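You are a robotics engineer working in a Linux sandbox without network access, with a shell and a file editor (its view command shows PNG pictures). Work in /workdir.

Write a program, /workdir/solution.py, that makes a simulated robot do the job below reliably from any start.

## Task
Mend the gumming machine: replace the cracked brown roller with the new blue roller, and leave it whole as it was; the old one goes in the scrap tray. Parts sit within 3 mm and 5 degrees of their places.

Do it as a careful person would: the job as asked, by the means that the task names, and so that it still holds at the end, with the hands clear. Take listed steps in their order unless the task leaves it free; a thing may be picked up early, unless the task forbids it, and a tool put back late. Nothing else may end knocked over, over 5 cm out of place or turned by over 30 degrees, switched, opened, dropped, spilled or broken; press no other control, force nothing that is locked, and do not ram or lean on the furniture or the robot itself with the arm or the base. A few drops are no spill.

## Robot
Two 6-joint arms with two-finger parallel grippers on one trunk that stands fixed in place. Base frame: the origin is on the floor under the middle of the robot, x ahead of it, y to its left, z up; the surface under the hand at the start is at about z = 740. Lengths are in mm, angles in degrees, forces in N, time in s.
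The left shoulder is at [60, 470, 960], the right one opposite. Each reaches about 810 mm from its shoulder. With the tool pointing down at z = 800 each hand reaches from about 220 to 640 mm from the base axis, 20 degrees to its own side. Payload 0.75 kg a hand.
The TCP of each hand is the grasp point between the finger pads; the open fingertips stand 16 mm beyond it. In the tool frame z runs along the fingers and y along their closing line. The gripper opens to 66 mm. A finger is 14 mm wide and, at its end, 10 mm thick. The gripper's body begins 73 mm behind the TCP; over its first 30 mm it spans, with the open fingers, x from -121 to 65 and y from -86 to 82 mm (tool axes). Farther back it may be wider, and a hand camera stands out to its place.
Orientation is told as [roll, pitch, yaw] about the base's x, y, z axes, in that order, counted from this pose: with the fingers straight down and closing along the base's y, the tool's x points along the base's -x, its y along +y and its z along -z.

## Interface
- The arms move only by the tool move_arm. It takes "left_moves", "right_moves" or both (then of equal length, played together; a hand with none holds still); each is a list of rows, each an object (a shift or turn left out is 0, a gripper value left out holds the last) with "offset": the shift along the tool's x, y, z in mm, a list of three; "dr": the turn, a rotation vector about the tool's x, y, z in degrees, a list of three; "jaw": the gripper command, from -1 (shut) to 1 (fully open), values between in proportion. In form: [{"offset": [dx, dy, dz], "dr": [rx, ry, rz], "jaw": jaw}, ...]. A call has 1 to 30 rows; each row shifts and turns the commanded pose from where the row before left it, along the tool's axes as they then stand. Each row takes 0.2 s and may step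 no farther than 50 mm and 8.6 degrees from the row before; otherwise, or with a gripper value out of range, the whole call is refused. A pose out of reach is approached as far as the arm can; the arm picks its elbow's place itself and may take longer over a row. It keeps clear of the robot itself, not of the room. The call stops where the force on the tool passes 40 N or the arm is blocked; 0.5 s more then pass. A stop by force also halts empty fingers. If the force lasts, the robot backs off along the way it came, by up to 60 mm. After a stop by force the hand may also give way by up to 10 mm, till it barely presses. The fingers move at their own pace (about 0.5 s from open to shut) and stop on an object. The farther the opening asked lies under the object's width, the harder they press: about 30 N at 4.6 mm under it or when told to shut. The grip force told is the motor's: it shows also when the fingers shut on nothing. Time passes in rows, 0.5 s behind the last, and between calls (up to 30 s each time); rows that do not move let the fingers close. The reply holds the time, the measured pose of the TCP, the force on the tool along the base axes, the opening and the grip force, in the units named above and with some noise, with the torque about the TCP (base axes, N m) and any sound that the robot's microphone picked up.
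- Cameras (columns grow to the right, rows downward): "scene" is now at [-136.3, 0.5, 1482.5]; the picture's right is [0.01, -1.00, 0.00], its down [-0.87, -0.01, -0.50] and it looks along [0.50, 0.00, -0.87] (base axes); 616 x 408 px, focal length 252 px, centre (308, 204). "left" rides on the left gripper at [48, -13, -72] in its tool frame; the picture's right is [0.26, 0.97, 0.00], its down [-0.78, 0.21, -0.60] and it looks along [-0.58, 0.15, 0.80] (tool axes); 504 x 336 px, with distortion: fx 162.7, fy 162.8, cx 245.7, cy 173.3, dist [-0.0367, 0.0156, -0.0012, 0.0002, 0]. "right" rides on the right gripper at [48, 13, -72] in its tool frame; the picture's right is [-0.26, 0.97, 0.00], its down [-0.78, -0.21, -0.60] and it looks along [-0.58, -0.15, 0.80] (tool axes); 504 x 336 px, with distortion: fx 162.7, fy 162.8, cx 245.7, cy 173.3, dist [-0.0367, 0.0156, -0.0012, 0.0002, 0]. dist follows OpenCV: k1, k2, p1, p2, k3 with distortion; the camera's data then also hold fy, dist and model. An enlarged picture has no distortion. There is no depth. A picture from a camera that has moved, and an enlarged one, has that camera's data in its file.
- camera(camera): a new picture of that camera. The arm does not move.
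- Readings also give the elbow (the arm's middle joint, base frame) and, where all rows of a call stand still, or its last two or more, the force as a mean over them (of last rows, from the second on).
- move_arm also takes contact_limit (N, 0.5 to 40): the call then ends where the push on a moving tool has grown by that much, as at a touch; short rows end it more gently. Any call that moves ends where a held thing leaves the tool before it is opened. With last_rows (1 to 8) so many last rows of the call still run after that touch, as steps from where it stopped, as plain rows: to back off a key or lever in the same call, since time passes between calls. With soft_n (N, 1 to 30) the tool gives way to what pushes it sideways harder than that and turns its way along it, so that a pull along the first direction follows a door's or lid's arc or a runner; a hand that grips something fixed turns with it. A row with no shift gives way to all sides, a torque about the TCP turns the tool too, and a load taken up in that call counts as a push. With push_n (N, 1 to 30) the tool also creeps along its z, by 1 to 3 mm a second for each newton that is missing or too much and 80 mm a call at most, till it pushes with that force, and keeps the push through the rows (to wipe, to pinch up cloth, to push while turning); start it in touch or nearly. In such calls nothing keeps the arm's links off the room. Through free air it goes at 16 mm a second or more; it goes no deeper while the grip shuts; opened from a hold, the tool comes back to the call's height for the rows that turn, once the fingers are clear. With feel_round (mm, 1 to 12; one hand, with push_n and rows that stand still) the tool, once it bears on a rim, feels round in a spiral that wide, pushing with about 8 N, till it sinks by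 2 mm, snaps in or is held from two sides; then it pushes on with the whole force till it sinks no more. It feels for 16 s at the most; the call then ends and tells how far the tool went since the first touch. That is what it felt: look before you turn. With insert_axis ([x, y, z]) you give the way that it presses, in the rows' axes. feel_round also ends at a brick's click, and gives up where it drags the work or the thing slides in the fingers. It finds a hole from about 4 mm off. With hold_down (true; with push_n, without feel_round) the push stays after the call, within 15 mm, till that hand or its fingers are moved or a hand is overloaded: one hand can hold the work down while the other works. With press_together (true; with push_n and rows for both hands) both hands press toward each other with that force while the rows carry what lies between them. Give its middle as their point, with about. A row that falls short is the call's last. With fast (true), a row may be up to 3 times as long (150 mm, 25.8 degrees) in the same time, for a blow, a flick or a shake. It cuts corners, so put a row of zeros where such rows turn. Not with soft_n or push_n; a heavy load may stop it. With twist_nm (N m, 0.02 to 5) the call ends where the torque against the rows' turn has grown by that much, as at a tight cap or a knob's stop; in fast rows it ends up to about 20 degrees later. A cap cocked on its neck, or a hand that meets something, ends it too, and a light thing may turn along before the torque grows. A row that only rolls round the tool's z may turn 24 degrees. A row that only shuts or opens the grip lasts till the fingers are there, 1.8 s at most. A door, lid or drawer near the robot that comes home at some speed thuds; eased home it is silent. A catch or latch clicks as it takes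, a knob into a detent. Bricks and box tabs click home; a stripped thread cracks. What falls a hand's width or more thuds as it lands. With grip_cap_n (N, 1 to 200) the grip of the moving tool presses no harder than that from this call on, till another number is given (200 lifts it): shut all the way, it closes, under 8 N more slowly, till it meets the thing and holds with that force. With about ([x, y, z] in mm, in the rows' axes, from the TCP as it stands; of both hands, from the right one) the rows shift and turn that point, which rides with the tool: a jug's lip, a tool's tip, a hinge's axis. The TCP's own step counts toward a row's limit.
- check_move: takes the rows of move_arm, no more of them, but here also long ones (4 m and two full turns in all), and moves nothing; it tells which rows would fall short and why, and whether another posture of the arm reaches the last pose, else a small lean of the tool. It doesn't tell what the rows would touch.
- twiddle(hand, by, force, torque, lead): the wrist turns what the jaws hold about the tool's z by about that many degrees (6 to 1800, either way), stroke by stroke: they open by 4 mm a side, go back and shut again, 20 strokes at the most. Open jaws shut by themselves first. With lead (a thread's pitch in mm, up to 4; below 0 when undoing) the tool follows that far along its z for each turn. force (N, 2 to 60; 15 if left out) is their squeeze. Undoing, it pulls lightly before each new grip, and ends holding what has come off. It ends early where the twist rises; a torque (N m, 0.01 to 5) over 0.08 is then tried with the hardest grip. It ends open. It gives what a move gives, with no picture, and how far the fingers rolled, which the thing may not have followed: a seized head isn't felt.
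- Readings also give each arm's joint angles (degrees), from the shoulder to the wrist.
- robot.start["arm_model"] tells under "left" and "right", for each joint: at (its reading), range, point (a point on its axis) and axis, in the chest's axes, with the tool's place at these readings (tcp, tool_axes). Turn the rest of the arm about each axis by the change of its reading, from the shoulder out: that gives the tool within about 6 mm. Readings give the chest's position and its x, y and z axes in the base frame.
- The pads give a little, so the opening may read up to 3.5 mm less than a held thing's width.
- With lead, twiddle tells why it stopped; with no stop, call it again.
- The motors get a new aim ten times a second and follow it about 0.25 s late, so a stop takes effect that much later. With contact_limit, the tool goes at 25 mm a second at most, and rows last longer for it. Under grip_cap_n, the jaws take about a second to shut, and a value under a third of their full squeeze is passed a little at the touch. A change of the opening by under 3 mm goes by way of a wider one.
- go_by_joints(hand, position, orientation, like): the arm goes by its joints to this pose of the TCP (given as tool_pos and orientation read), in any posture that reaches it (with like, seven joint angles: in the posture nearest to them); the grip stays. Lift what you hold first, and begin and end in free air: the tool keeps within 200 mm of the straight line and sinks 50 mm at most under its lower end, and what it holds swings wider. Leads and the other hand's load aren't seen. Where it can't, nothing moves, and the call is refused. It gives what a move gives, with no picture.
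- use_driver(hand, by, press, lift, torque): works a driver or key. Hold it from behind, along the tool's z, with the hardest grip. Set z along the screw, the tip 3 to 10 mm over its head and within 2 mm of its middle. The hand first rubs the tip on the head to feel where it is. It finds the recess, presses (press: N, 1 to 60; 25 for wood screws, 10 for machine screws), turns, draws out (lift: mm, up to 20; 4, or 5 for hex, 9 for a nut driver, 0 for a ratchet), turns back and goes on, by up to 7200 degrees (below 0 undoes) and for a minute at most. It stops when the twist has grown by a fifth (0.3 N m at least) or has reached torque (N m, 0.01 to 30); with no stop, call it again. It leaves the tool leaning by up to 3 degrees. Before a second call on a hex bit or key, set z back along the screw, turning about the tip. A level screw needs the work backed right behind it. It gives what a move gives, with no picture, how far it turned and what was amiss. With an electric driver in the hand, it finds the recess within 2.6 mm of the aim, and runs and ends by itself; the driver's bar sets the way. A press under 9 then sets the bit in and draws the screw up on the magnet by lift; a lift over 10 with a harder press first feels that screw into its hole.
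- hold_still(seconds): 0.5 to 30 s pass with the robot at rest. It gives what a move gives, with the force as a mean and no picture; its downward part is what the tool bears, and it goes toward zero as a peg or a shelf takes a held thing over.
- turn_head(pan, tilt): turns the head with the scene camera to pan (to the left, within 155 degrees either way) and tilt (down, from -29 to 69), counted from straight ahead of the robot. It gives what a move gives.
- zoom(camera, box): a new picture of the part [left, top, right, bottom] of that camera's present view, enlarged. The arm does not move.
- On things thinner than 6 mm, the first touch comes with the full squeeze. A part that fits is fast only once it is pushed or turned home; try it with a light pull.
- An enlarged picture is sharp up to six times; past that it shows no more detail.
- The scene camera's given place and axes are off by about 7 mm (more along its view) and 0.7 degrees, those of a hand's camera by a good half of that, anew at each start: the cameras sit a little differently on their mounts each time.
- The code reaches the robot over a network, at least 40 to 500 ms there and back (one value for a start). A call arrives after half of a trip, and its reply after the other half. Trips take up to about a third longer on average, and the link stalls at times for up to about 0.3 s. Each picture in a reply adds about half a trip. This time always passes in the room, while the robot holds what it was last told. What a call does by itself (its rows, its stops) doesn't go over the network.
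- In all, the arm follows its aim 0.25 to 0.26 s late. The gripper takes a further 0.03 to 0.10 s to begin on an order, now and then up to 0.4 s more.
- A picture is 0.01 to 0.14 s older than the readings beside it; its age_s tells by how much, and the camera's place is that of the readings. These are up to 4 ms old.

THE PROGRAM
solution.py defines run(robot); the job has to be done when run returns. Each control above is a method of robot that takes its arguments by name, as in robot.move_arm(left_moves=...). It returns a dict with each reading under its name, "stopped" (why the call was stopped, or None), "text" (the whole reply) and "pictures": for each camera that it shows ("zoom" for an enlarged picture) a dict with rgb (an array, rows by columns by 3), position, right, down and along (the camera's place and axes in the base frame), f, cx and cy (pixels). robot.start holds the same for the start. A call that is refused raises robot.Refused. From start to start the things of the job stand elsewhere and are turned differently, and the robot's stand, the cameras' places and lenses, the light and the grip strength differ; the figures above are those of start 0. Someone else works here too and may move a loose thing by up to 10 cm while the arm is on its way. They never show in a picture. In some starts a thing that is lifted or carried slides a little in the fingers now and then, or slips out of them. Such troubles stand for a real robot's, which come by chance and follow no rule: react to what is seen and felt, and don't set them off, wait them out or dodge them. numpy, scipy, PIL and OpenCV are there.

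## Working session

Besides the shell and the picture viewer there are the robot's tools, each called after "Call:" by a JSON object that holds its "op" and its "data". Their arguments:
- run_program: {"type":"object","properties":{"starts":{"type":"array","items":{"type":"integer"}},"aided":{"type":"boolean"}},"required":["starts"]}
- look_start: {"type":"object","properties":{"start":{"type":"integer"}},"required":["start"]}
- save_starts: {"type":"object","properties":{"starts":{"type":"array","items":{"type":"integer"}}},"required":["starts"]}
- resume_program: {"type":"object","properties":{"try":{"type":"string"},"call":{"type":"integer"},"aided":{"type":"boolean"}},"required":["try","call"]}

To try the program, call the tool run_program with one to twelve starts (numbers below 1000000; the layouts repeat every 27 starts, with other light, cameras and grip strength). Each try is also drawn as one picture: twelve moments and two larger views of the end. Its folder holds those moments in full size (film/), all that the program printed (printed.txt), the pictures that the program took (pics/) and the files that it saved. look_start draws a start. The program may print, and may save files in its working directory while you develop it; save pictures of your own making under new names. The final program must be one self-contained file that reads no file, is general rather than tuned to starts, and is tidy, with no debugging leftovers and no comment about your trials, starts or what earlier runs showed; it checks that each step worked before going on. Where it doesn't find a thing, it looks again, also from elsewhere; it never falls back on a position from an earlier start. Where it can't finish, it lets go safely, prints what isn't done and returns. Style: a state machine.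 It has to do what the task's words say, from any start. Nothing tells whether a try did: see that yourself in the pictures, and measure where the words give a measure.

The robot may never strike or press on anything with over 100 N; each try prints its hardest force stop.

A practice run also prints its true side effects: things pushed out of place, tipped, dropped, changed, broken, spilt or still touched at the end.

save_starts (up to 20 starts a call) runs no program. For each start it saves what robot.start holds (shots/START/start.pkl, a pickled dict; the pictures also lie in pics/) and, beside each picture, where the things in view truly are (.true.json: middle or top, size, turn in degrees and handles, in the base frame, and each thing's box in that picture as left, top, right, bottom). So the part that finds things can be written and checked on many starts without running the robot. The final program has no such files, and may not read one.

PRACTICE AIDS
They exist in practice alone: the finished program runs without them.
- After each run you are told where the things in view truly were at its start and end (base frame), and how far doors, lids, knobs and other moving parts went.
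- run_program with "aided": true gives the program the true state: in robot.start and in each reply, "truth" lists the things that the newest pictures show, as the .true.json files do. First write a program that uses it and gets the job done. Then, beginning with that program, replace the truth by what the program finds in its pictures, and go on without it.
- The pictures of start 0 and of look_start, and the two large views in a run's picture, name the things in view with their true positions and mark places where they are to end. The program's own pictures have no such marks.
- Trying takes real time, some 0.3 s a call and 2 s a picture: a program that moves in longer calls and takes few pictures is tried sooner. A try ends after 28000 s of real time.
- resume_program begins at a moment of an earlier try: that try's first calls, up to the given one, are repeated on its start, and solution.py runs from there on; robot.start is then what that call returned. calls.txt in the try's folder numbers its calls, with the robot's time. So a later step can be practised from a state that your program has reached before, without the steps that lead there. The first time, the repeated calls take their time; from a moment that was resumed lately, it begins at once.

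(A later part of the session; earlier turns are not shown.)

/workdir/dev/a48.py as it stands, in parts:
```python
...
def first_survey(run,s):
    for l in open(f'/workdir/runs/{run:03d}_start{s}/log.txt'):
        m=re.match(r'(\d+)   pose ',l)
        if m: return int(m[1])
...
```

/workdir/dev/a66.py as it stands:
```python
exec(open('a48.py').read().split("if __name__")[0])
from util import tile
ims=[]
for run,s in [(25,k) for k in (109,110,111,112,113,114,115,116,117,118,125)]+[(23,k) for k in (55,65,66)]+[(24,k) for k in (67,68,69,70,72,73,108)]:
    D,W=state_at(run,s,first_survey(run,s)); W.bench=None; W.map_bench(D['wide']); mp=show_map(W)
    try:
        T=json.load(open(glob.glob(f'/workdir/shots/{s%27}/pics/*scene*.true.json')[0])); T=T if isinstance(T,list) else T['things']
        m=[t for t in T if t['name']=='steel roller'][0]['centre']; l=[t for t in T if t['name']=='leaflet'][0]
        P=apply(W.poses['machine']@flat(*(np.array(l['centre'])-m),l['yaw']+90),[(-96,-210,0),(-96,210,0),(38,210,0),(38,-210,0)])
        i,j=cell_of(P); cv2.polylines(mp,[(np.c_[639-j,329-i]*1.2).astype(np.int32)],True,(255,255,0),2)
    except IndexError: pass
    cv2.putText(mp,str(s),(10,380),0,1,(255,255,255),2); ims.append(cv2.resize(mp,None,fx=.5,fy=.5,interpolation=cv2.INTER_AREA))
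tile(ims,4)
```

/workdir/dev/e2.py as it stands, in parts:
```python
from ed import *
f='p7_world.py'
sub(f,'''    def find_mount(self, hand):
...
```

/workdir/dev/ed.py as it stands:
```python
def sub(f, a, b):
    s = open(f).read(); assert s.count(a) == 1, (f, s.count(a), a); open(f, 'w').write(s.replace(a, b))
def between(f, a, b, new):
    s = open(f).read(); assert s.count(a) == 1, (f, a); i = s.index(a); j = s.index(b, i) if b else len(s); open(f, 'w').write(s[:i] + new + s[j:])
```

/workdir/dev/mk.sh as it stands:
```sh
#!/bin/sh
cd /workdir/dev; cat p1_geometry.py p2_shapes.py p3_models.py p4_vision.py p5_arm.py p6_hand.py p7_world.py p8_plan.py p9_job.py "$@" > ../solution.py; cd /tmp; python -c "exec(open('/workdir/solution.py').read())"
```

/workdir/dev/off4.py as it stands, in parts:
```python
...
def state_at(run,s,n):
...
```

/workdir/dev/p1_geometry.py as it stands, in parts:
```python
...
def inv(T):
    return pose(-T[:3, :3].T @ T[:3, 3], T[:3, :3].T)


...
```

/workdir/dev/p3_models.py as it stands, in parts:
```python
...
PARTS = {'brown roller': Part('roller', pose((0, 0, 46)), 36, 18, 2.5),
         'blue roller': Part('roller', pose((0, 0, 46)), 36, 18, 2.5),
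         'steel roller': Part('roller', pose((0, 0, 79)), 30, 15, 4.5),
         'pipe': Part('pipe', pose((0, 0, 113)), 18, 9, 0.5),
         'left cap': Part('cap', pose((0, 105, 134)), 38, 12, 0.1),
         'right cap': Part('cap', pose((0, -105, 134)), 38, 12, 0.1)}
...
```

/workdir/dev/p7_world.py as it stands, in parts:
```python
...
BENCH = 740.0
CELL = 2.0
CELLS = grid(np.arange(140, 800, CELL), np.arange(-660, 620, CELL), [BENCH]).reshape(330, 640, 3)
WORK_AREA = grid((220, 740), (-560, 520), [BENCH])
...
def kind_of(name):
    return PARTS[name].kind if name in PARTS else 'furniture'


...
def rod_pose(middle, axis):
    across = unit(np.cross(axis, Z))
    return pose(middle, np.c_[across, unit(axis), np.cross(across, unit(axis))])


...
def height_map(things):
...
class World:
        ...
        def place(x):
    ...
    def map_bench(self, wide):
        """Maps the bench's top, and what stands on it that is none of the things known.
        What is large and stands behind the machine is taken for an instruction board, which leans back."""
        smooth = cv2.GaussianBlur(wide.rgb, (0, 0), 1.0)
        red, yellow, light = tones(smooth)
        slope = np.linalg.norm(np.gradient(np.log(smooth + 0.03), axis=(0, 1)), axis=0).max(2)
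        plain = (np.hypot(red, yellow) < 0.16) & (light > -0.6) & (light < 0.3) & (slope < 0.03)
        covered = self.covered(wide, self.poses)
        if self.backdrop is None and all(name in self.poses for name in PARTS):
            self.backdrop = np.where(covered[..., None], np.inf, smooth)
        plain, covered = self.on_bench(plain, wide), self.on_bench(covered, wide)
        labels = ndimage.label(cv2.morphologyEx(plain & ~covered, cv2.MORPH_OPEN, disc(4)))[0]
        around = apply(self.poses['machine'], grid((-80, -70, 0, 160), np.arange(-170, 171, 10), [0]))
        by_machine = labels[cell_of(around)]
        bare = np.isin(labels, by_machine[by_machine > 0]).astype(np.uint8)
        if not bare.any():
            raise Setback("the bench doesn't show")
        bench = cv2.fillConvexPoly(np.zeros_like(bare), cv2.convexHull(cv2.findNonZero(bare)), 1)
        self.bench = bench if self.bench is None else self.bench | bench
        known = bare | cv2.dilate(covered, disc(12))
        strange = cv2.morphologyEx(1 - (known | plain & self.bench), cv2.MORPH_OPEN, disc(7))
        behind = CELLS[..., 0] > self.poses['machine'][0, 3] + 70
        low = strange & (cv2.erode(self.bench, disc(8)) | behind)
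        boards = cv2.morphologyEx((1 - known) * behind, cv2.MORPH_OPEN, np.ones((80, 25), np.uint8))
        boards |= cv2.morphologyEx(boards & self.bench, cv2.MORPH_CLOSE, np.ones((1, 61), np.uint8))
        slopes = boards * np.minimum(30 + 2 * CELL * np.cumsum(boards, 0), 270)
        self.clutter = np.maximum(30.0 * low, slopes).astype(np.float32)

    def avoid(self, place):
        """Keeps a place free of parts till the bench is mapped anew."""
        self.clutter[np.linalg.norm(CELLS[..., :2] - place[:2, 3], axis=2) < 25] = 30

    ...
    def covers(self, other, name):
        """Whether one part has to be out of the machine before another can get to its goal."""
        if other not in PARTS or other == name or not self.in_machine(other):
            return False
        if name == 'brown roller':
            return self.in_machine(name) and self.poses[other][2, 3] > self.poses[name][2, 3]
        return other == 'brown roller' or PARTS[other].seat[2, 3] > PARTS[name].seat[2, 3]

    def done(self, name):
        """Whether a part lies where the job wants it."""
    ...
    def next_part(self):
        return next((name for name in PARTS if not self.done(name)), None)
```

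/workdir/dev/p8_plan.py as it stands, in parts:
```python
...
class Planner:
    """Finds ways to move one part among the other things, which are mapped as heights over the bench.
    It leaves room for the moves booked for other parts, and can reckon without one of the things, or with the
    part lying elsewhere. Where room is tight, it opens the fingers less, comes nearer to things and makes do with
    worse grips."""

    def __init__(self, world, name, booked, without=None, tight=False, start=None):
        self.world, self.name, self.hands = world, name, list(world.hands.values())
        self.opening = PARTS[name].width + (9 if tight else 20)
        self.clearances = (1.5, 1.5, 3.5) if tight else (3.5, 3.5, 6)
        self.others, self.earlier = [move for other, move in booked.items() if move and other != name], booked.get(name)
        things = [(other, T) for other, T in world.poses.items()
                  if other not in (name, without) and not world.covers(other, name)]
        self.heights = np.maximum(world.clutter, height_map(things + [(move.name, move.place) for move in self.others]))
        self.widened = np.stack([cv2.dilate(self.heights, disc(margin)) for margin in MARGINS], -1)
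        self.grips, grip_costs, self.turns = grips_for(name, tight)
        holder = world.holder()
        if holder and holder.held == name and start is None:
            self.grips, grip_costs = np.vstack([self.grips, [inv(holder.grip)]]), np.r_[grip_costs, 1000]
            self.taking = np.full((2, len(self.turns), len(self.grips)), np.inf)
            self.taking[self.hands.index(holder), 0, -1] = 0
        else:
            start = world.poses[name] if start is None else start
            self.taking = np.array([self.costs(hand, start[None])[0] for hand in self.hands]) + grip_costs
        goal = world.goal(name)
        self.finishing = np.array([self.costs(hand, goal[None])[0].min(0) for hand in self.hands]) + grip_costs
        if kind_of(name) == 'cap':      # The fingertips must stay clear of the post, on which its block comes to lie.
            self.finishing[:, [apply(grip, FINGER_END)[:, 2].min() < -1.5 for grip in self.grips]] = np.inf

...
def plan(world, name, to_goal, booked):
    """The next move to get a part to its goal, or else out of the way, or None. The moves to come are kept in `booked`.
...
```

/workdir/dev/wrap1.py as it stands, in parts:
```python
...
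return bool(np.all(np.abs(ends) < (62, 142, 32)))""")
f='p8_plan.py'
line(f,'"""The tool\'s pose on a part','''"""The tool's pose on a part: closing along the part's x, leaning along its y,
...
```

View /workdir/pics/sheet.png

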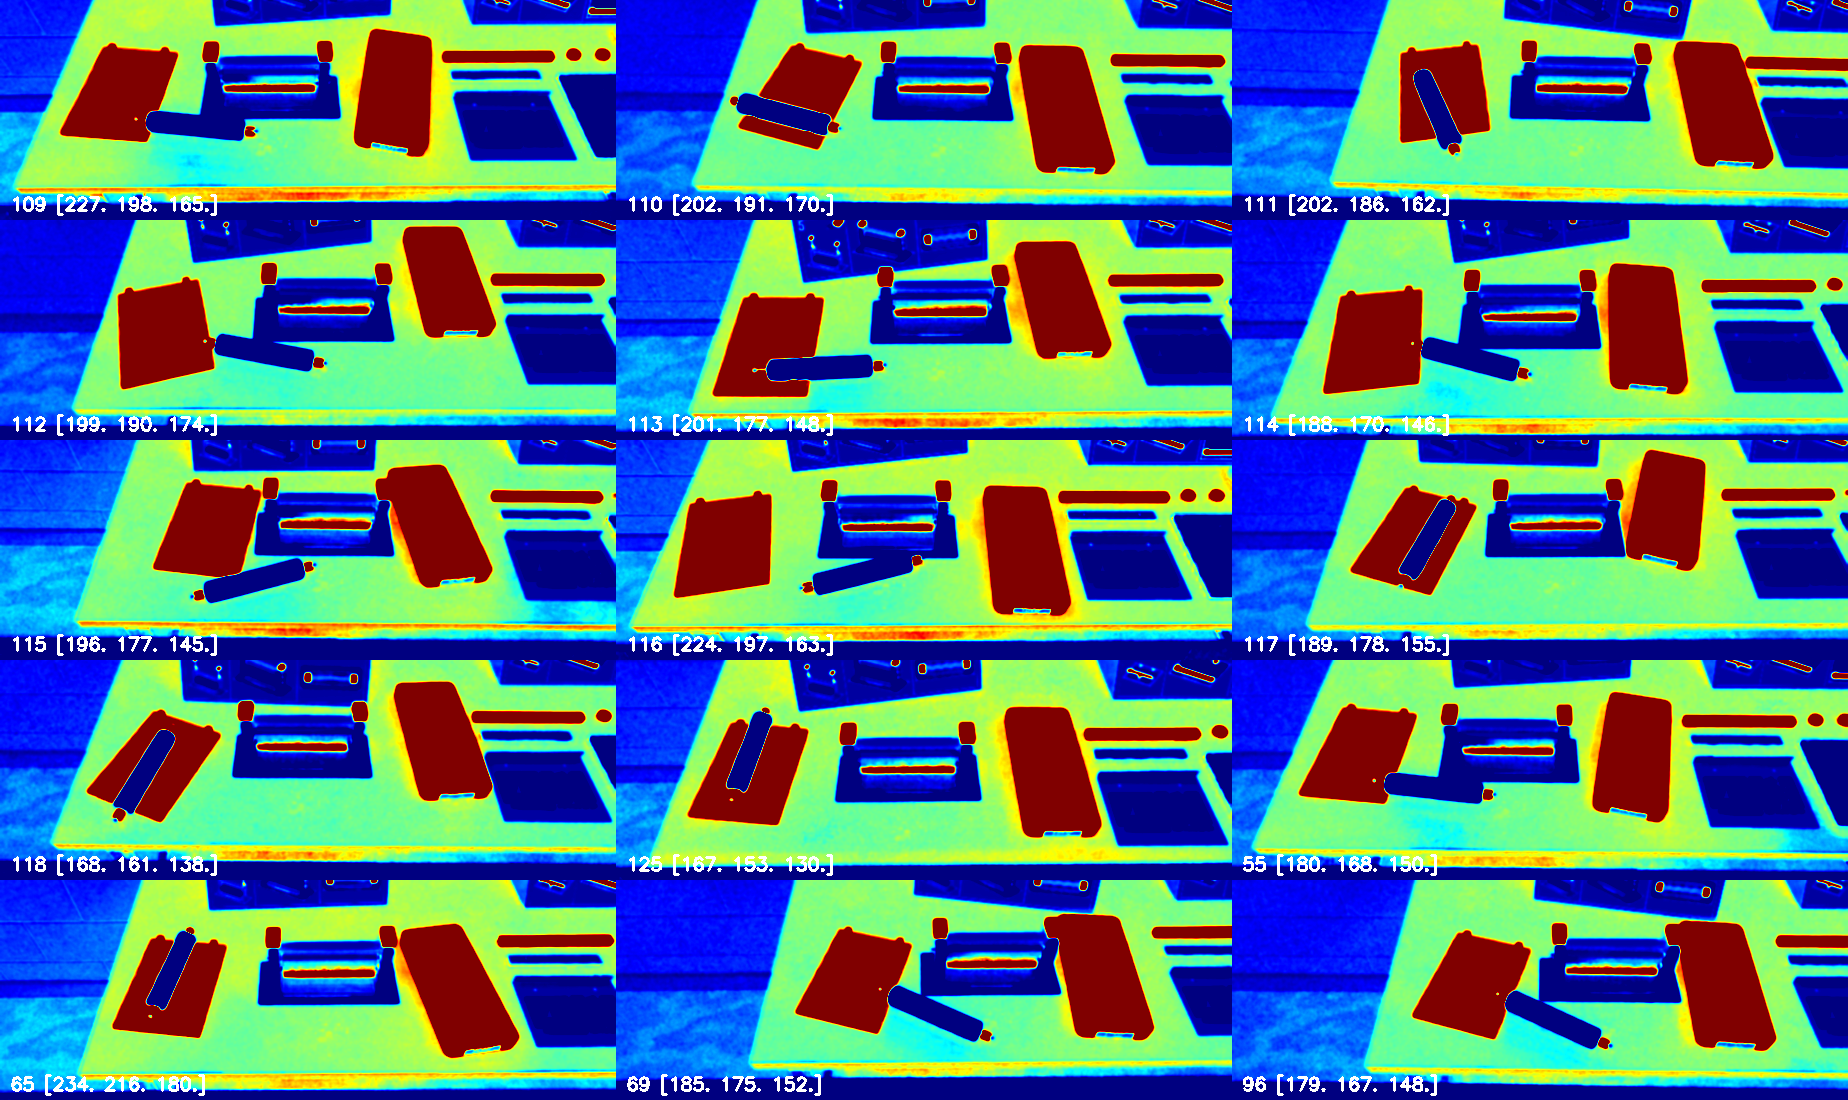

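```bash
cd /workdir/dev; cat > e3.py <<'E'
from ed import *
f='p7_world.py'
sub(f,'''        plain = (np.hypot(red, yellow) < 0.16) & (light > -0.6) & (light < 0.3) & (slope < 0.03)
''','''        plain = (np.hypot(red, yellow) < 0.16) & (red + yellow > -0.12) & (np.abs(light + 0.15) < 0.45) & (slope < 0.03)
''')
E
python e3.py; python a66.py
```

```text
(no output)
```

View /workdir/pics/sheet.png

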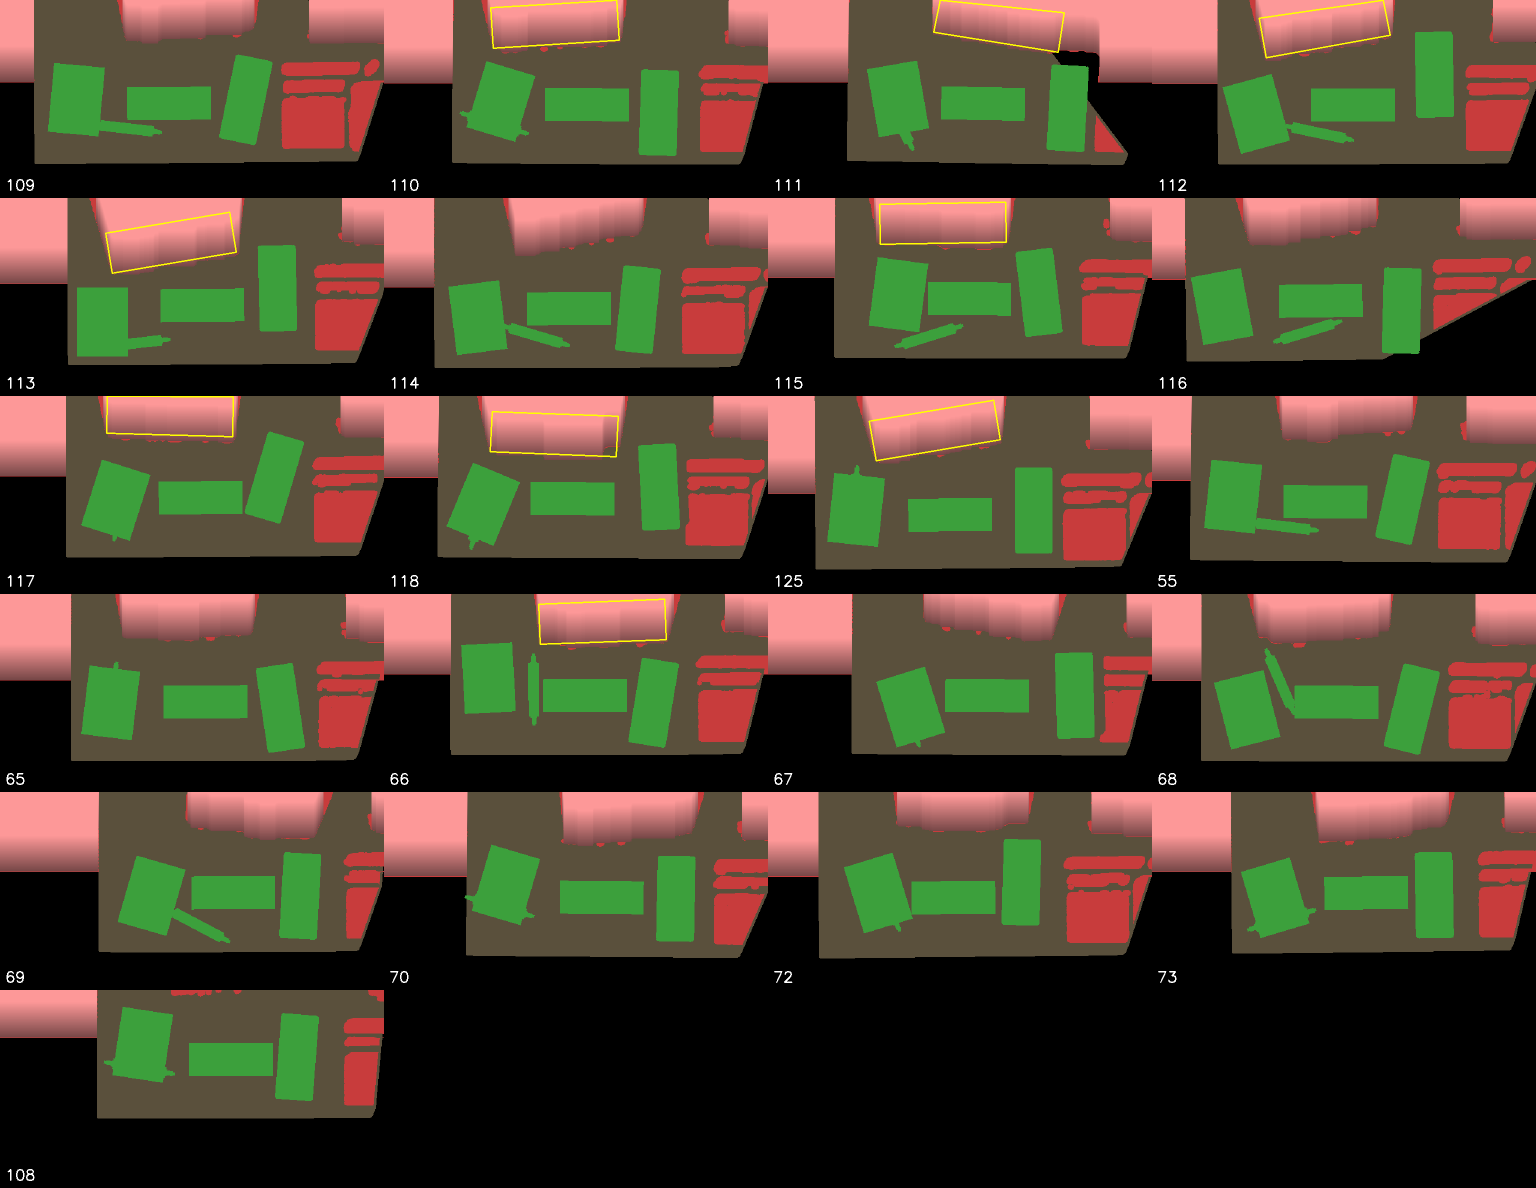

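```bash
cd /workdir/dev; cat > e4.py <<'E'
from ed import *
f='p8_plan.py'
sub(f,'''    part lying elsewhere. Where room is tight, it opens the fingers less, comes nearer to things and makes do with
    worse grips."""
''','''    part lying elsewhere. Where room is tight, it opens the fingers less, comes nearer to things, takes the low ones
    that it doesn't know for flat, and makes do with worse grips."""
''')
sub(f,'''        self.heights = np.maximum(world.clutter, height_map(things + [(move.name, move.place) for move in self.others]))
''','''        clutter = np.minimum(world.clutter, np.where(tight & (world.clutter <= LOW), np.float32(5), world.clutter))
        self.heights = np.maximum(clutter, height_map(things + [(move.name, move.place) for move in self.others]))
''')
f='p7_world.py'
sub(f,"CELL = 2.0\n","LOW = 30.0      # how high an unknown thing on the bench is taken to be\nCELL = 2.0\n")
sub(f,"np.minimum(30 + 2 * CELL","np.minimum(LOW + 2 * CELL")
sub(f,"np.maximum(30.0 * low, slopes)","np.maximum(LOW * low, slopes)")
sub(f,"axis=2) < 25] = 30","axis=2) < 25] = LOW")
E
python e4.py; python - <<'E'
from ed import *
sub('p8_plan.py',"clutter = np.minimum(world.clutter, np.where(tight & (world.clutter <= LOW), np.float32(5), world.clutter))","clutter = np.where(tight & (world.clutter == LOW), np.float32(5), world.clutter)")
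E
cat > a69.py <<'E'
"whole-job planning from the first survey"
exec(open('a48.py').read().split("if __name__")[0])
import sys,time
runs=[(25,k) for k in (109,110,111,112,113,114,115,116,117,118,125)]+[(23,k) for k in (65,66)]+[(24,k) for k in (67,68,69,70,72,73,108)]
for run,s in runs[int(sys.argv[1])::2]:
    D,W=state_at(run,s,first_survey(run,s)); W.bench=None; W.map_bench(D['wide']); M=inv(W.poses['machine']); booked={}; out=[]
    for k in range(16):
        task=W.next_part()
        if task is None: break
        over=[o for o in PARTS if W.covers(o,task)]; name=max(over,key=lambda o:round(W.poses[o][2,3]/10),default=task)
        m=plan(W,name,name==task and not over,booked)
        if not m: out.append('NONE '+name); break
        W.poses[m.name]=rod_pose(m.place[:3,3],m.place[:3,1]) if kind_of(m.name)=='roller' else m.place
        p=(M@m.place)[:2,3]
        out.append('%s%s %.0f'%(''.join(w[:2] for w in m.name.split()[:1]),m.hand.side[0].upper(),m.cost)+('' if W.done(m.name) else '(%d,%d)'%tuple(p))+('*' if m.opening<PARTS[m.name].width+15 else ''))
    print(s,len(out),' | '.join(out),flush=True)
E
timeout 570 python a69.py 0 > /tmp/o0 & timeout 570 python a69.py 1 >/tmp/o1; wait; cat /tmp/o0 /tmp/o1
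```

```text
109 10 leL 4(-140,210) | riR 3(-50,-345) | piL 5(-130,-30) | stL 3(15,308) | brR 5 | blL 7 | stL 2 | piL 2 | leL 0 | riR 1
111 10 leR 4(-140,180) | riR 4(-90,-75) | piR 8(-60,-165) | stR 13(-140,15) | brR 2 | blL 12 | stR 2 | piR 3 | leR 1 | riR 1
113 10 leL 2(-40,195) | riR 2(19,-345) | piR 4(-120,-29) | stL 13(22,331) | brR 1 | blL 5 | stL 8 | piR 2 | leL 0 | riR 0
115 10 leL 3(30,360) | riR 2(30,-330) | piR 6(-140,-44) | stL 14(87,227) | brR 2 | blL 7 | stL 9 | piR 2 | leL 0 | riR 0
117 10 leL 2(-100,179) | riR 1(-20,-330) | piR 7(-150,-135) | stR 11(-100,0) | brR 2 | blL 10 | stR 3 | piR 3 | leL 0 | riR 0
125 10 leL 4(-120,180) | riR 2(-80,-179) | piL 7(30,180) | stL 11(-100,-15) | brR 3 | blL 2 | stL 3 | piL 3 | leL 0 | riR 0
66 11 leL 3(-100,300) | riR 2(-20,-330) | piR 8(-160,150) | stR 10(-100,0) | brR 3 | blL 17(-16,318) | blL 4 | stR 3 | piR 2 | leL 0 | riR 0
68 10 leL 4(-140,150) | riR 3(-60,-345) | piL 5(-120,-15) | stL 8(-99,278) | brR 4 | blL 4 | stL 4 | piL 2 | leL 0 | riR 1
70 10 leL 2(0,195) | riR 2(-10,-344) | piR 5(-150,134) | stR 10(-100,0) | brR 2 | blL 7 | stR 2 | piR 1 | leL 1 | riR 0
73 10 leL 2(30,180) | riR 1(30,-330) | piR 7(-159,135) | stR 10(-100,0) | brR 2 | blL 8 | stR 2 | piR 1 | leL 1 | riR 0
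110 10 leL 2(-100,150) | riR 2(30,-345) | piR 4(-120,0) | stL 14(7,287) | brR 3 | blL 4 | stL 8 | piR 2 | leL 0 | riR 0
112 11 leL 3(0,180) | riR 3(-100,-300) | piR 5(-90,-150) | stL 7(43,343) | brR 2 | blL 7(-29,323) | blL 4 | stL 8 | piR 2 | leL 1 | riR 1
114 11 leL 4(-100,-104) | riR 2(-10,-329) | piL 9(-170,-89) | stL 5(-29,303) | brR 3 | blL 5(45,312) | blL 2 | stL 4 | piL 2 | leL 1 | riR 0
116 10 leL 2(-129,-74) | riR 2(-99,-149) | piL 7(20,194) | stL 3(59,341) | brR 6 | blL 8 | stL 2 | piL 2 | leL 0 | riR 1
118 10 leL 1(-80,179) | riR 3(-140,-135) | piR 7(-50,-180) | stR 16(-130,29) | brR 4 | blL 5 | stR 3 | piR 3 | leL 0 | riR 0
65 10 leL 1(-79,180) | riR 2(0,-345) | piR 6(-149,120) | stR 10(-100,-15) | brR 3 | blL 6 | stR 2 | piR 2 | leL 0 | riR 0
67 10 leL 5(-130,360) | riR 3(-90,59) | piR 8(-170,75) | stR 15(-130,-60) | brR 2 | blL 14 | stR 2 | piR 1 | leL 1 | riR 1
69 10 leR 5(-150,180) | riR 6(-89,-119) | piR 7(-10,-330) | stR 15(-119,-29) | brR 2 | blR 6 | stR 2 | piR 3 | leR 0 | riR 3
72 10 leL 4(-59,359) | riR 1(30,-329) | piR 7(-149,134) | stL 15(-99,0) | brR 3 | blL 5 | stR 3 | piR 3 | leL 1 | riR 0
108 11 leR 10(-140,-300) | riR 3(-140,-104) | piR 10(30,-330) | stR 13(-100,60) | brR 3 | blL 14(-149,180) | blR 5 | stR 4 | piR 4 | leR 3 | riR 0
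```

```bash
cd /workdir/dev; ./mk.sh && python lint.py; ./mk.sh devlog.py
```

```text
no docstring: ['place']
```

Call:
{"op": "run_program", "data": {"starts": [113,115,119,120,121,122,123,124,126,127,135,136], "aided": true}}

```text
start 113: the program ran to its end; ended at 1348 s after 642 calls; force stops 0; side effects: none; picture: runs/026_start113/film.png
truly, at the start (base frame, mm): new blue roller middle [327.0, 170.0, 766.0], turned 96.0 degrees; steel roller middle [452.0, -55.0, 819.0], turned -90.0 degrees; gum pipe middle [452.0, -55.0, 853.0], turned -90.0 degrees; keeper cap middle [452.0, 50.0, 874.0], turned -90.0 degrees; keeper cap middle [452.0, -160.0, 874.0], turned -90.0 degrees; cracked brown roller middle [452.0, -55.0, 786.0], turned -90.0 degrees; scrap top [507.0, -305.0, 744.0], turned -89.0 degrees; scrap tray middle [507.0, -305.0, 757.0], turned -89.0 degrees; roller rest middle [399.0, 278.0, 750.0], turned -91.0 degrees; test plate middle [377.0, -533.0, 749.0], turned -90.0 degrees; head clamp bar middle [502.0, -533.0, 746.0], turned -90.0 degrees
truly, at the end (base frame, mm): new blue roller middle [452.0, -54.0, 786.0], turned 90.0 degrees; steel roller middle [340.0, -295.0, 760.0], turned 89.0 degrees; gum pipe middle [335.0, -86.0, 749.0], turned -89.0 degrees; keeper cap middle [424.0, 142.0, 752.0], turned -120.0 degrees; keeper cap middle [462.0, -400.0, 752.0], turned -91.0 degrees; cracked brown roller middle [515.0, -302.0, 762.0], turned -179.0 degrees; scrap top [521.0, -301.0, 744.0], turned -89.0 degrees; test plate middle [377.0, -533.0, 749.0], turned -90.0 degrees; roller rest middle [399.0, 278.0, 750.0], turned -91.0 degrees; head clamp bar middle [502.0, -533.0, 746.0], turned -90.0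 degrees
carry: stopped in row 11 (left hand): the held thing left the tool; the commanded pose is now the measured one
lift: stopped in row 3 (right hand): the held thing left the tool; the commanded pose is now the measured one
insert: the steel roller doesn't go in
search: not found: right cap
choose: no way is free to go on with the steel roller
choose: no way is free to go on with the steel roller
choose: no way is free to go on with the steel roller
choose: no way is free to go on with the steel roller
choose: no way is free to go on with the steel roller
choose: no way is free to go on with the steel roller
choose: no way is free to go on with the steel roller
choose: no way is free to go on with the steel roller
choose: no way is free to go on with the steel roller
choose: no way is free to go on with the steel roller
choose: no way is free to go on with the steel roller
Not done: the steel roller, the pipe, the left cap, the right cap
calls 642 cpu 700

start 115: the program ran to its end; ended at 1175 s after 723 calls; force stops 0; side effects: none; picture: runs/026_start115/film.png
truly, at the start (base frame, mm): new blue roller middle [328.0, 79.0, 758.0], turned -72.0 degrees; steel roller middle [452.0, -55.0, 819.0], turned -90.0 degrees; gum pipe middle [452.0, -55.0, 853.0], turned -90.0 degrees; keeper cap middle [452.0, 50.0, 874.0], turned -90.0 degrees; keeper cap middle [452.0, -160.0, 874.0], turned -90.0 degrees; cracked brown roller middle [452.0, -55.0, 786.0], turned -90.0 degrees; scrap top [475.0, -286.0, 744.0], turned -83.0 degrees; scrap tray middle [475.0, -286.0, 757.0], turned -83.0 degrees; roller rest middle [465.0, 181.0, 750.0], turned -97.0 degrees
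truly, at the end (base frame, mm): new blue roller middle [452.0, -55.0, 786.0], turned -90.0 degrees; steel roller middle [452.0, -56.0, 818.0], turned -90.0 degrees; gum pipe middle [452.0, -55.0, 853.0], turned -90.0 degrees; keeper cap middle [452.0, 50.0, 874.0], turned -91.0 degrees; keeper cap middle [452.0, -160.0, 874.0], turned -90.0 degrees; cracked brown roller middle [473.0, -294.0, 762.0], turned -173.0 degrees; scrap top [477.0, -285.0, 744.0], turned -83.0 degrees; test plate middle [377.0, -533.0, 749.0], turned -90.0 degrees; head clamp bar middle [502.0, -533.0, 746.0], turned -90.0 degrees; scrap tray middle [477.0, -285.0, 757.0], turned -83.0 degrees
The machine is whole again with the blue roller in it, and the brown one is in the scrap tray.
calls 723 cpu 335

start 119: the program ran to its end; ended at 999 s after 558 calls; force stops 0; side effects: none; picture: runs/026_start119/film.png
truly, at the start (base frame, mm): new blue roller middle [469.0, 263.0, 767.0], turned -11.0 degrees; steel roller middle [452.0, -55.0, 819.0], turned -90.0 degrees; gum pipe middle [452.0, -55.0, 853.0], turned -90.0 degrees; keeper cap middle [452.0, 50.0, 874.0], turned -90.0 degrees; keeper cap middle [452.0, -160.0, 874.0], turned -90.0 degrees; cracked brown roller middle [452.0, -55.0, 786.0], turned -90.0 degrees; scrap top [430.0, -303.0, 744.0], turned -82.0 degrees; roller rest middle [448.0, 261.0, 750.0], turned -97.0 degrees; scrap tray middle [430.0, -303.0, 757.0], turned -82.0 degrees
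truly, at the end (base frame, mm): new blue roller middle [452.0, -54.0, 786.0], turned -90.0 degrees; steel roller middle [452.0, -54.0, 818.0], turned -90.0 degrees; gum pipe middle [452.0, -55.0, 853.0], turned -90.0 degrees; keeper cap middle [452.0, 50.0, 874.0], turned -90.0 degrees; keeper cap middle [452.0, -160.0, 874.0], turned -90.0 degrees; cracked brown roller middle [426.0, -292.0, 762.0], turned -172.0 degrees; scrap top [430.0, -303.0, 744.0], turned -82.0 degrees; test plate middle [377.0, -533.0, 749.0], turned -90.0 degrees; scrap tray middle [430.0, -303.0, 757.0], turned -82.0 degrees; head clamp bar middle [502.0, -533.0, 746.0], turned -90.0 degrees; roller rest middle [449.0, 262.0, 750.0], turned -97.0 degrees
The machine is whole again with the blue roller in it, and the brown one is in the scrap tray.
calls 558 cpu 230

start 120: the program ran to its end; ended at 832 s after 565 calls; force stops 0; side effects: none; picture: runs/026_start120/film.png
truly, at the start (base frame, mm): new blue roller middle [472.0, 117.0, 758.0], turned -180.0 degrees; steel roller middle [452.0, -55.0, 819.0], turned -90.0 degrees; gum pipe middle [452.0, -55.0, 853.0], turned -90.0 degrees; keeper cap middle [452.0, 50.0, 874.0], turned -90.0 degrees; keeper cap middle [452.0, -160.0, 874.0], turned -90.0 degrees; cracked brown roller middle [452.0, -55.0, 786.0], turned -90.0 degrees; scrap top [427.0, -281.0, 744.0], turned -100.0 degrees; scrap tray middle [427.0, -281.0, 757.0], turned -100.0 degrees; roller rest middle [510.0, 268.0, 750.0], turned -87.0 degrees; test plate middle [377.0, -533.0, 749.0], turned -90.0 degrees; head clamp bar middle [502.0, -533.0, 746.0], turned -90.0 degrees
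truly, at the end (base frame, mm): new blue roller middle [452.0, -55.0, 786.0], turned -90.0 degrees; steel roller middle [452.0, -55.0, 818.0], turned 90.0 degrees; gum pipe middle [452.0, -54.0, 853.0], turned -90.0 degrees; keeper cap middle [452.0, 50.0, 874.0], turned -90.0 degrees; keeper cap middle [452.0, -160.0, 874.0], turned -90.0 degrees; cracked brown roller middle [422.0, -287.0, 762.0], turned 170.0 degrees; scrap top [430.0, -279.0, 744.0], turned -100.0 degrees; test plate middle [377.0, -533.0, 749.0], turned -90.0 degrees; head clamp bar middle [502.0, -533.0, 746.0], turned -90.0 degrees; scrap tray middle [430.0, -279.0, 757.0], turned -100.0 degrees
The machine is whole again with the blue roller in it, and the brown one is in the scrap tray.
calls 565 cpu 178

start 121: the program ran to its end; ended at 916 s after 603 calls; force stops 0; side effects: none; picture: runs/026_start121/film.png
truly, at the start (base frame, mm): new blue roller middle [388.0, 167.0, 767.0], turned -156.0 degrees; steel roller middle [452.0, -105.0, 819.0], turned -90.0 degrees; gum pipe middle [452.0, -105.0, 853.0], turned -90.0 degrees; keeper cap middle [452.0, 0.0, 874.0], turned -90.0 degrees; keeper cap middle [452.0, -210.0, 874.0], turned -90.0 degrees; cracked brown roller middle [452.0, -105.0, 786.0], turned -90.0 degrees; scrap top [454.0, -395.0, 744.0], turned -88.0 degrees; scrap tray middle [454.0, -395.0, 757.0], turned -88.0 degrees; roller rest middle [412.0, 149.0, 750.0], turned -72.0 degrees
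truly, at the end (base frame, mm): new blue roller middle [452.0, -105.0, 786.0], turned 90.0 degrees; steel roller middle [452.0, -104.0, 819.0], turned -90.0 degrees; gum pipe middle [452.0, -104.0, 853.0], turned -90.0 degrees; keeper cap middle [452.0, 0.0, 874.0], turned -90.0 degrees; keeper cap middle [452.0, -210.0, 874.0], turned -90.0 degrees; cracked brown roller middle [451.0, -391.0, 762.0], turned -178.0 degrees; scrap top [454.0, -394.0, 744.0], turned -88.0 degrees; test plate middle [377.0, -583.0, 749.0], turned -90.0 degrees; scrap tray middle [454.0, -394.0, 757.0], turned -88.0 degrees; head clamp bar middle [502.0, -583.0, 746.0], turned -90.0 degrees
lift: stopped in row 2 (right hand): the held thing left the tool; the commanded pose is now the measured one
lift: stopped in row 9 (left hand): the held thing left the tool; the commanded pose is now the measured one
The machine is whole again with the blue roller in it, and the brown one is in the scrap tray.
calls 603 cpu 239

start 122: the program ran to its end; ended at 907 s after 540 calls; force stops 0; side effects: none; picture: runs/026_start122/film.png
truly, at the start (base frame, mm): new blue roller middle [521.0, 183.0, 758.0], turned -156.0 degrees; steel roller middle [452.0, -5.0, 819.0], turned -90.0 degrees; gum pipe middle [452.0, -5.0, 853.0], turned -90.0 degrees; keeper cap middle [452.0, 100.0, 874.0], turned -90.0 degrees; keeper cap middle [452.0, -110.0, 874.0], turned -90.0 degrees; cracked brown roller middle [452.0, -5.0, 786.0], turned -90.0 degrees; scrap top [430.0, -256.0, 744.0], turned -104.0 degrees; scrap tray middle [430.0, -256.0, 757.0], turned -104.0 degrees; roller rest middle [426.0, 291.0, 750.0], turned -75.0 degrees; test plate middle [377.0, -483.0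, 749.0], turned -90.0 degrees
truly, at the end (base frame, mm): new blue roller middle [452.0, -4.0, 786.0], turned 90.0 degrees; steel roller middle [452.0, -4.0, 819.0], turned -90.0 degrees; gum pipe middle [452.0, -6.0, 853.0], turned -90.0 degrees; keeper cap middle [452.0, 100.0, 874.0], turned -90.0 degrees; keeper cap middle [452.0, -110.0, 874.0], turned -90.0 degrees; cracked brown roller middle [433.0, -255.0, 762.0], turned -14.0 degrees; scrap top [432.0, -256.0, 744.0], turned -104.0 degrees; test plate middle [377.0, -483.0, 749.0], turned -90.0 degrees; head clamp bar middle [502.0, -483.0, 746.0], turned -90.0 degrees; roller rest middle [428.0, 291.0, 750.0], turned -75.0 degrees; scrap tray middle [432.0, -256.0, 757.0], turned -104.0 degrees; tail clamp bar middle [557.0, -505.0, 747.0], turned -90.0 degrees
The machine is whole again with the blue roller in it, and the brown one is in the scrap tray.
calls 540 cpu 188

start 123: the program ran to its end; ended at 1696 s after 663 calls; force stops 0; side effects: none; picture: runs/026_start123/film.png
truly, at the start (base frame, mm): new blue roller middle [343.0, -39.0, 761.0], turned -117.0 degrees; steel roller middle [452.0, -155.0, 819.0], turned -90.0 degrees; gum pipe middle [452.0, -155.0, 853.0], turned -90.0 degrees; keeper cap middle [452.0, -50.0, 874.0], turned -90.0 degrees; keeper cap middle [452.0, -260.0, 874.0], turned -90.0 degrees; cracked brown roller middle [452.0, -155.0, 786.0], turned -90.0 degrees; scrap top [440.0, -378.0, 744.0], turned -94.0 degrees; scrap tray middle [440.0, -378.0, 757.0], turned -94.0 degrees; roller rest middle [443.0, 118.0, 750.0], turned -106.0 degrees; test plate middle [377.0, -633.0, 749.0], turned -90.0 degrees; head clamp bar middle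 [502.0, -633.0, 746.0], turned -90.0 degrees
truly, at the end (base frame, mm): new blue roller middle [343.0, -39.0, 761.0], turned -117.0 degrees; steel roller middle [178.0, 55.0, 61.0], turned 90.0 degrees; gum pipe middle [476.0, -482.0, 749.0], turned -179.0 degrees; keeper cap middle [344.0, -170.0, 752.0], turned -29.0 degrees; keeper cap middle [347.0, -259.0, 752.0], turned -60.0 degrees; cracked brown roller middle [441.0, -368.0, 762.0], turned 176.0 degrees; scrap top [440.0, -378.0, 744.0], turned -94.0 degrees; scrap tray middle [440.0, -378.0, 757.0], turned -94.0 degrees; test plate middle [377.0, -633.0, 749.0], turned -90.0 degrees
grasp: the steel roller isn't between the fingers
grasp: the steel roller isn't between the fingers
grasp: the steel roller isn't between the fingers
grasp: the steel roller isn't between the fingers
grasp: the steel roller isn't between the fingers
grasp: the steel roller isn't between the fingers
grasp: the steel roller isn't between the fingers
grasp: the steel roller isn't between the fingers
Not done: the blue roller, the steel roller, the pipe, the left cap, the right cap
calls 663 cpu 910

start 124: the program ran to its end; ended at 974 s after 581 calls; force stops 0; side effects: none; picture: runs/026_start124/film.png
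truly, at the start (base frame, mm): new blue roller middle [419.0, 235.0, 770.0], turned -106.0 degrees; steel roller middle [452.0, -105.0, 819.0], turned -90.0 degrees; gum pipe middle [452.0, -105.0, 853.0], turned -90.0 degrees; keeper cap middle [452.0, 0.0, 874.0], turned -90.0 degrees; keeper cap middle [452.0, -210.0, 874.0], turned -90.0 degrees; cracked brown roller middle [452.0, -105.0, 786.0], turned -90.0 degrees; scrap top [450.0, -352.0, 744.0], turned -91.0 degrees; scrap tray middle [450.0, -352.0, 757.0], turned -91.0 degrees; roller rest middle [491.0, 214.0, 750.0], turned -106.0 degrees; leaflet middle [747.0, -182.0, 873.0], turned -84.0 degrees
truly, at the end (base frame, mm): new blue roller middle [452.0, -104.0, 786.0], turned -90.0 degrees; steel roller middle [452.0, -104.0, 818.0], turned -90.0 degrees; gum pipe middle [452.0, -104.0, 853.0], turned -90.0 degrees; keeper cap middle [452.0, 0.0, 874.0], turned -90.0 degrees; keeper cap middle [452.0, -210.0, 874.0], turned -90.0 degrees; cracked brown roller middle [446.0, -340.0, 762.0], turned 179.0 degrees; scrap top [452.0, -351.0, 744.0], turned -91.0 degrees; test plate middle [377.0, -583.0, 749.0], turned -90.0 degrees; scrap tray middle [452.0, -351.0, 757.0], turned -91.0 degrees; head clamp bar middle [502.0, -583.0, 746.0], turned -90.0 degrees
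The machine is whole again with the blue roller in it, and the brown one is in the scrap tray.
calls 581 cpu 280

start 126: the program ran to its end; ended at 1013 s after 242 calls; force stops 0; side effects: none; picture: runs/026_start126/film.png
truly, at the start (base frame, mm): new blue roller middle [454.0, 225.0, 767.0], turned 24.0 degrees; steel roller middle [452.0, -5.0, 819.0], turned -90.0 degrees; gum pipe middle [452.0, -5.0, 853.0], turned -90.0 degrees; keeper cap middle [452.0, 100.0, 874.0], turned -90.0 degrees; keeper cap middle [452.0, -110.0, 874.0], turned -90.0 degrees; cracked brown roller middle [452.0, -5.0, 786.0], turned -90.0 degrees; scrap top [500.0, -231.0, 744.0], turned -92.0 degrees; roller rest middle [470.0, 246.0, 750.0], turned -73.0 degrees; scrap tray middle [500.0, -231.0, 757.0], turned -92.0 degrees
truly, at the end (base frame, mm): new blue roller middle [454.0, 225.0, 767.0], turned 24.0 degrees; steel roller middle [452.0, -5.0, 819.0], turned -90.0 degrees; gum pipe middle [312.0, -267.0, 749.0], turned -92.0 degrees; keeper cap middle [382.0, 353.0, 752.0], turned -120.0 degrees; keeper cap middle [481.0, -334.0, 752.0], turned -90.0 degrees; cracked brown roller middle [452.0, -5.0, 786.0], turned -90.0 degrees; scrap top [500.0, -231.0, 744.0], turned -92.0 degrees; test plate middle [377.0, -483.0, 749.0], turned -90.0 degrees; head clamp bar middle [502.0, -483.0, 746.0], turned -90.0 degrees; tail clamp bar middle [557.0, -505.0, 747.0], turned -90.0 degrees
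choose: no way is free to go on with the pipe
choose: no way is free to go on with the pipe
choose: no way is free to go on with the pipe
choose: no way is free to go on with the pipe
choose: no way is free to go on with the pipe
choose: no way is free to go on with the pipe
choose: no way is free to go on with the pipe
choose: no way is free to go on with the pipe
choose: no way is free to go on with the pipe
choose: no way is free to go on with the pipe
choose: no way is free to go on with the pipe
choose: no way is free to go on with the pipe
choose: no way is free to go on with the pipe
choose: no way is free to go on with the pipe
choose: no way is free to go on with the pipe
choose: no way is free to go on with the pipe
choose: no way is free to go on with the pipe
choose: no way is free to go on with the pipe
choose: no way is free to go on with the pipe
choose: no way is free to go on with the pipe
Not done: the brown roller, the blue roller, the pipe, the left cap, the right cap
calls 242 cpu 702

start 127: the program ran to its end; ended at 939 s after 591 calls; force stops 0; side effects: none; picture: runs/026_start127/film.png
truly, at the start (base frame, mm): new blue roller middle [367.0, 178.0, 770.0], turned -74.0 degrees; steel roller middle [452.0, -105.0, 819.0], turned -90.0 degrees; gum pipe middle [452.0, -105.0, 853.0], turned -90.0 degrees; keeper cap middle [452.0, 0.0, 874.0], turned -90.0 degrees; keeper cap middle [452.0, -210.0, 874.0], turned -90.0 degrees; cracked brown roller middle [452.0, -105.0, 786.0], turned -90.0 degrees; scrap top [441.0, -331.0, 744.0], turned -90.0 degrees; scrap tray middle [441.0, -331.0, 757.0], turned -90.0 degrees; roller rest middle [440.0, 198.0, 750.0], turned -74.0 degrees; leaflet middle [744.0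, -149.0, 873.0], turned -82.0 degrees; test plate middle [377.0, -583.0, 749.0], turned -90.0 degrees; head clamp bar middle [502.0, -583.0, 746.0], turned -90.0 degrees
truly, at the end (base frame, mm): new blue roller middle [452.0, -105.0, 786.0], turned 90.0 degrees; steel roller middle [452.0, -104.0, 818.0], turned -90.0 degrees; gum pipe middle [452.0, -105.0, 853.0], turned -90.0 degrees; keeper cap middle [452.0, 0.0, 874.0], turned -89.0 degrees; keeper cap middle [452.0, -210.0, 874.0], turned -90.0 degrees; cracked brown roller middle [444.0, -339.0, 762.0], turned 0.0 degrees; scrap top [441.0, -331.0, 744.0], turned -90.0 degrees; test plate middle [377.0, -583.0, 749.0], turned -90.0 degrees; scrap tray middle [441.0, -331.0, 757.0], turned -90.0 degrees; head clamp bar middle [502.0, -583.0, 746.0], turned -90.0 degrees
lift: stopped in row 9 (left hand): the held thing left the tool; the commanded pose is now the measured one
The machine is whole again with the blue roller in it, and the brown one is in the scrap tray.
calls 591 cpu 237

start 135: the program ran to its end; ended at 966 s after 664 calls; force stops 0; side effects: none; picture: runs/026_start135/film.png
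truly, at the start (base frame, mm): new blue roller middle [527.0, 152.0, 770.0], turned -99.0 degrees; steel roller middle [552.0, -155.0, 819.0], turned -90.0 degrees; gum pipe middle [552.0, -155.0, 853.0], turned -90.0 degrees; keeper cap middle [552.0, -50.0, 874.0], turned -90.0 degrees; keeper cap middle [552.0, -260.0, 874.0], turned -90.0 degrees; cracked brown roller middle [552.0, -155.0, 786.0], turned -90.0 degrees; scrap top [560.0, -373.0, 744.0], turned -95.0 degrees; scrap tray middle [560.0, -373.0, 757.0], turned -95.0 degrees; roller rest middle [601.0, 141.0, 750.0], turned -99.0 degrees
truly, at the end (base frame, mm): new blue roller middle [552.0, -154.0, 786.0], turned -90.0 degrees; steel roller middle [552.0, -154.0, 819.0], turned -90.0 degrees; gum pipe middle [552.0, -154.0, 853.0], turned -90.0 degrees; keeper cap middle [552.0, -50.0, 874.0], turned -90.0 degrees; keeper cap middle [552.0, -260.0, 874.0], turned -90.0 degrees; cracked brown roller middle [555.0, -370.0, 762.0], turned 175.0 degrees; scrap top [560.0, -373.0, 744.0], turned -95.0 degrees; test plate middle [477.0, -633.0, 749.0], turned -90.0 degrees
lift: stopped in row 9 (right hand): the held thing left the tool; the commanded pose is now the measured one
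The machine is whole again with the blue roller in it, and the brown one is in the scrap tray.
calls 664 cpu 254

start 136: the program ran to its end; ended at 788 s after 546 calls; force stops 0; side effects: none; picture: runs/026_start136/film.png
truly, at the start (base frame, mm): new blue roller middle [370.0, 186.0, 759.0], turned -96.0 degrees; steel roller middle [452.0, 45.0, 819.0], turned -90.0 degrees; gum pipe middle [452.0, 45.0, 853.0], turned -90.0 degrees; keeper cap middle [452.0, 150.0, 874.0], turned -90.0 degrees; keeper cap middle [452.0, -60.0, 874.0], turned -90.0 degrees; cracked brown roller middle [452.0, 45.0, 786.0], turned -90.0 degrees; scrap top [462.0, -211.0, 744.0], turned -102.0 degrees; scrap tray middle [462.0, -211.0, 757.0], turned -102.0 degrees; roller rest middle [468.0, 353.0, 750.0], turned -96.0 degrees
truly, at the end (base frame, mm): new blue roller middle [452.0, 46.0, 786.0], turned 90.0 degrees; steel roller middle [452.0, 46.0, 819.0], turned -90.0 degrees; gum pipe middle [452.0, 45.0, 853.0], turned -90.0 degrees; keeper cap middle [452.0, 150.0, 874.0], turned -90.0 degrees; keeper cap middle [452.0, -60.0, 874.0], turned -90.0 degrees; cracked brown roller middle [464.0, -197.0, 762.0], turned 168.0 degrees; scrap top [464.0, -209.0, 744.0], turned -103.0 degrees; test plate middle [377.0, -433.0, 749.0], turned -90.0 degrees; roller rest middle [470.0, 353.0, 750.0], turned -96.0 degrees; head clamp bar middle [502.0, -433.0, 746.0], turned -90.0 degrees
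The machine is whole again with the blue roller in it, and the brown one is in the scrap tray.
calls 546 cpu 184
```

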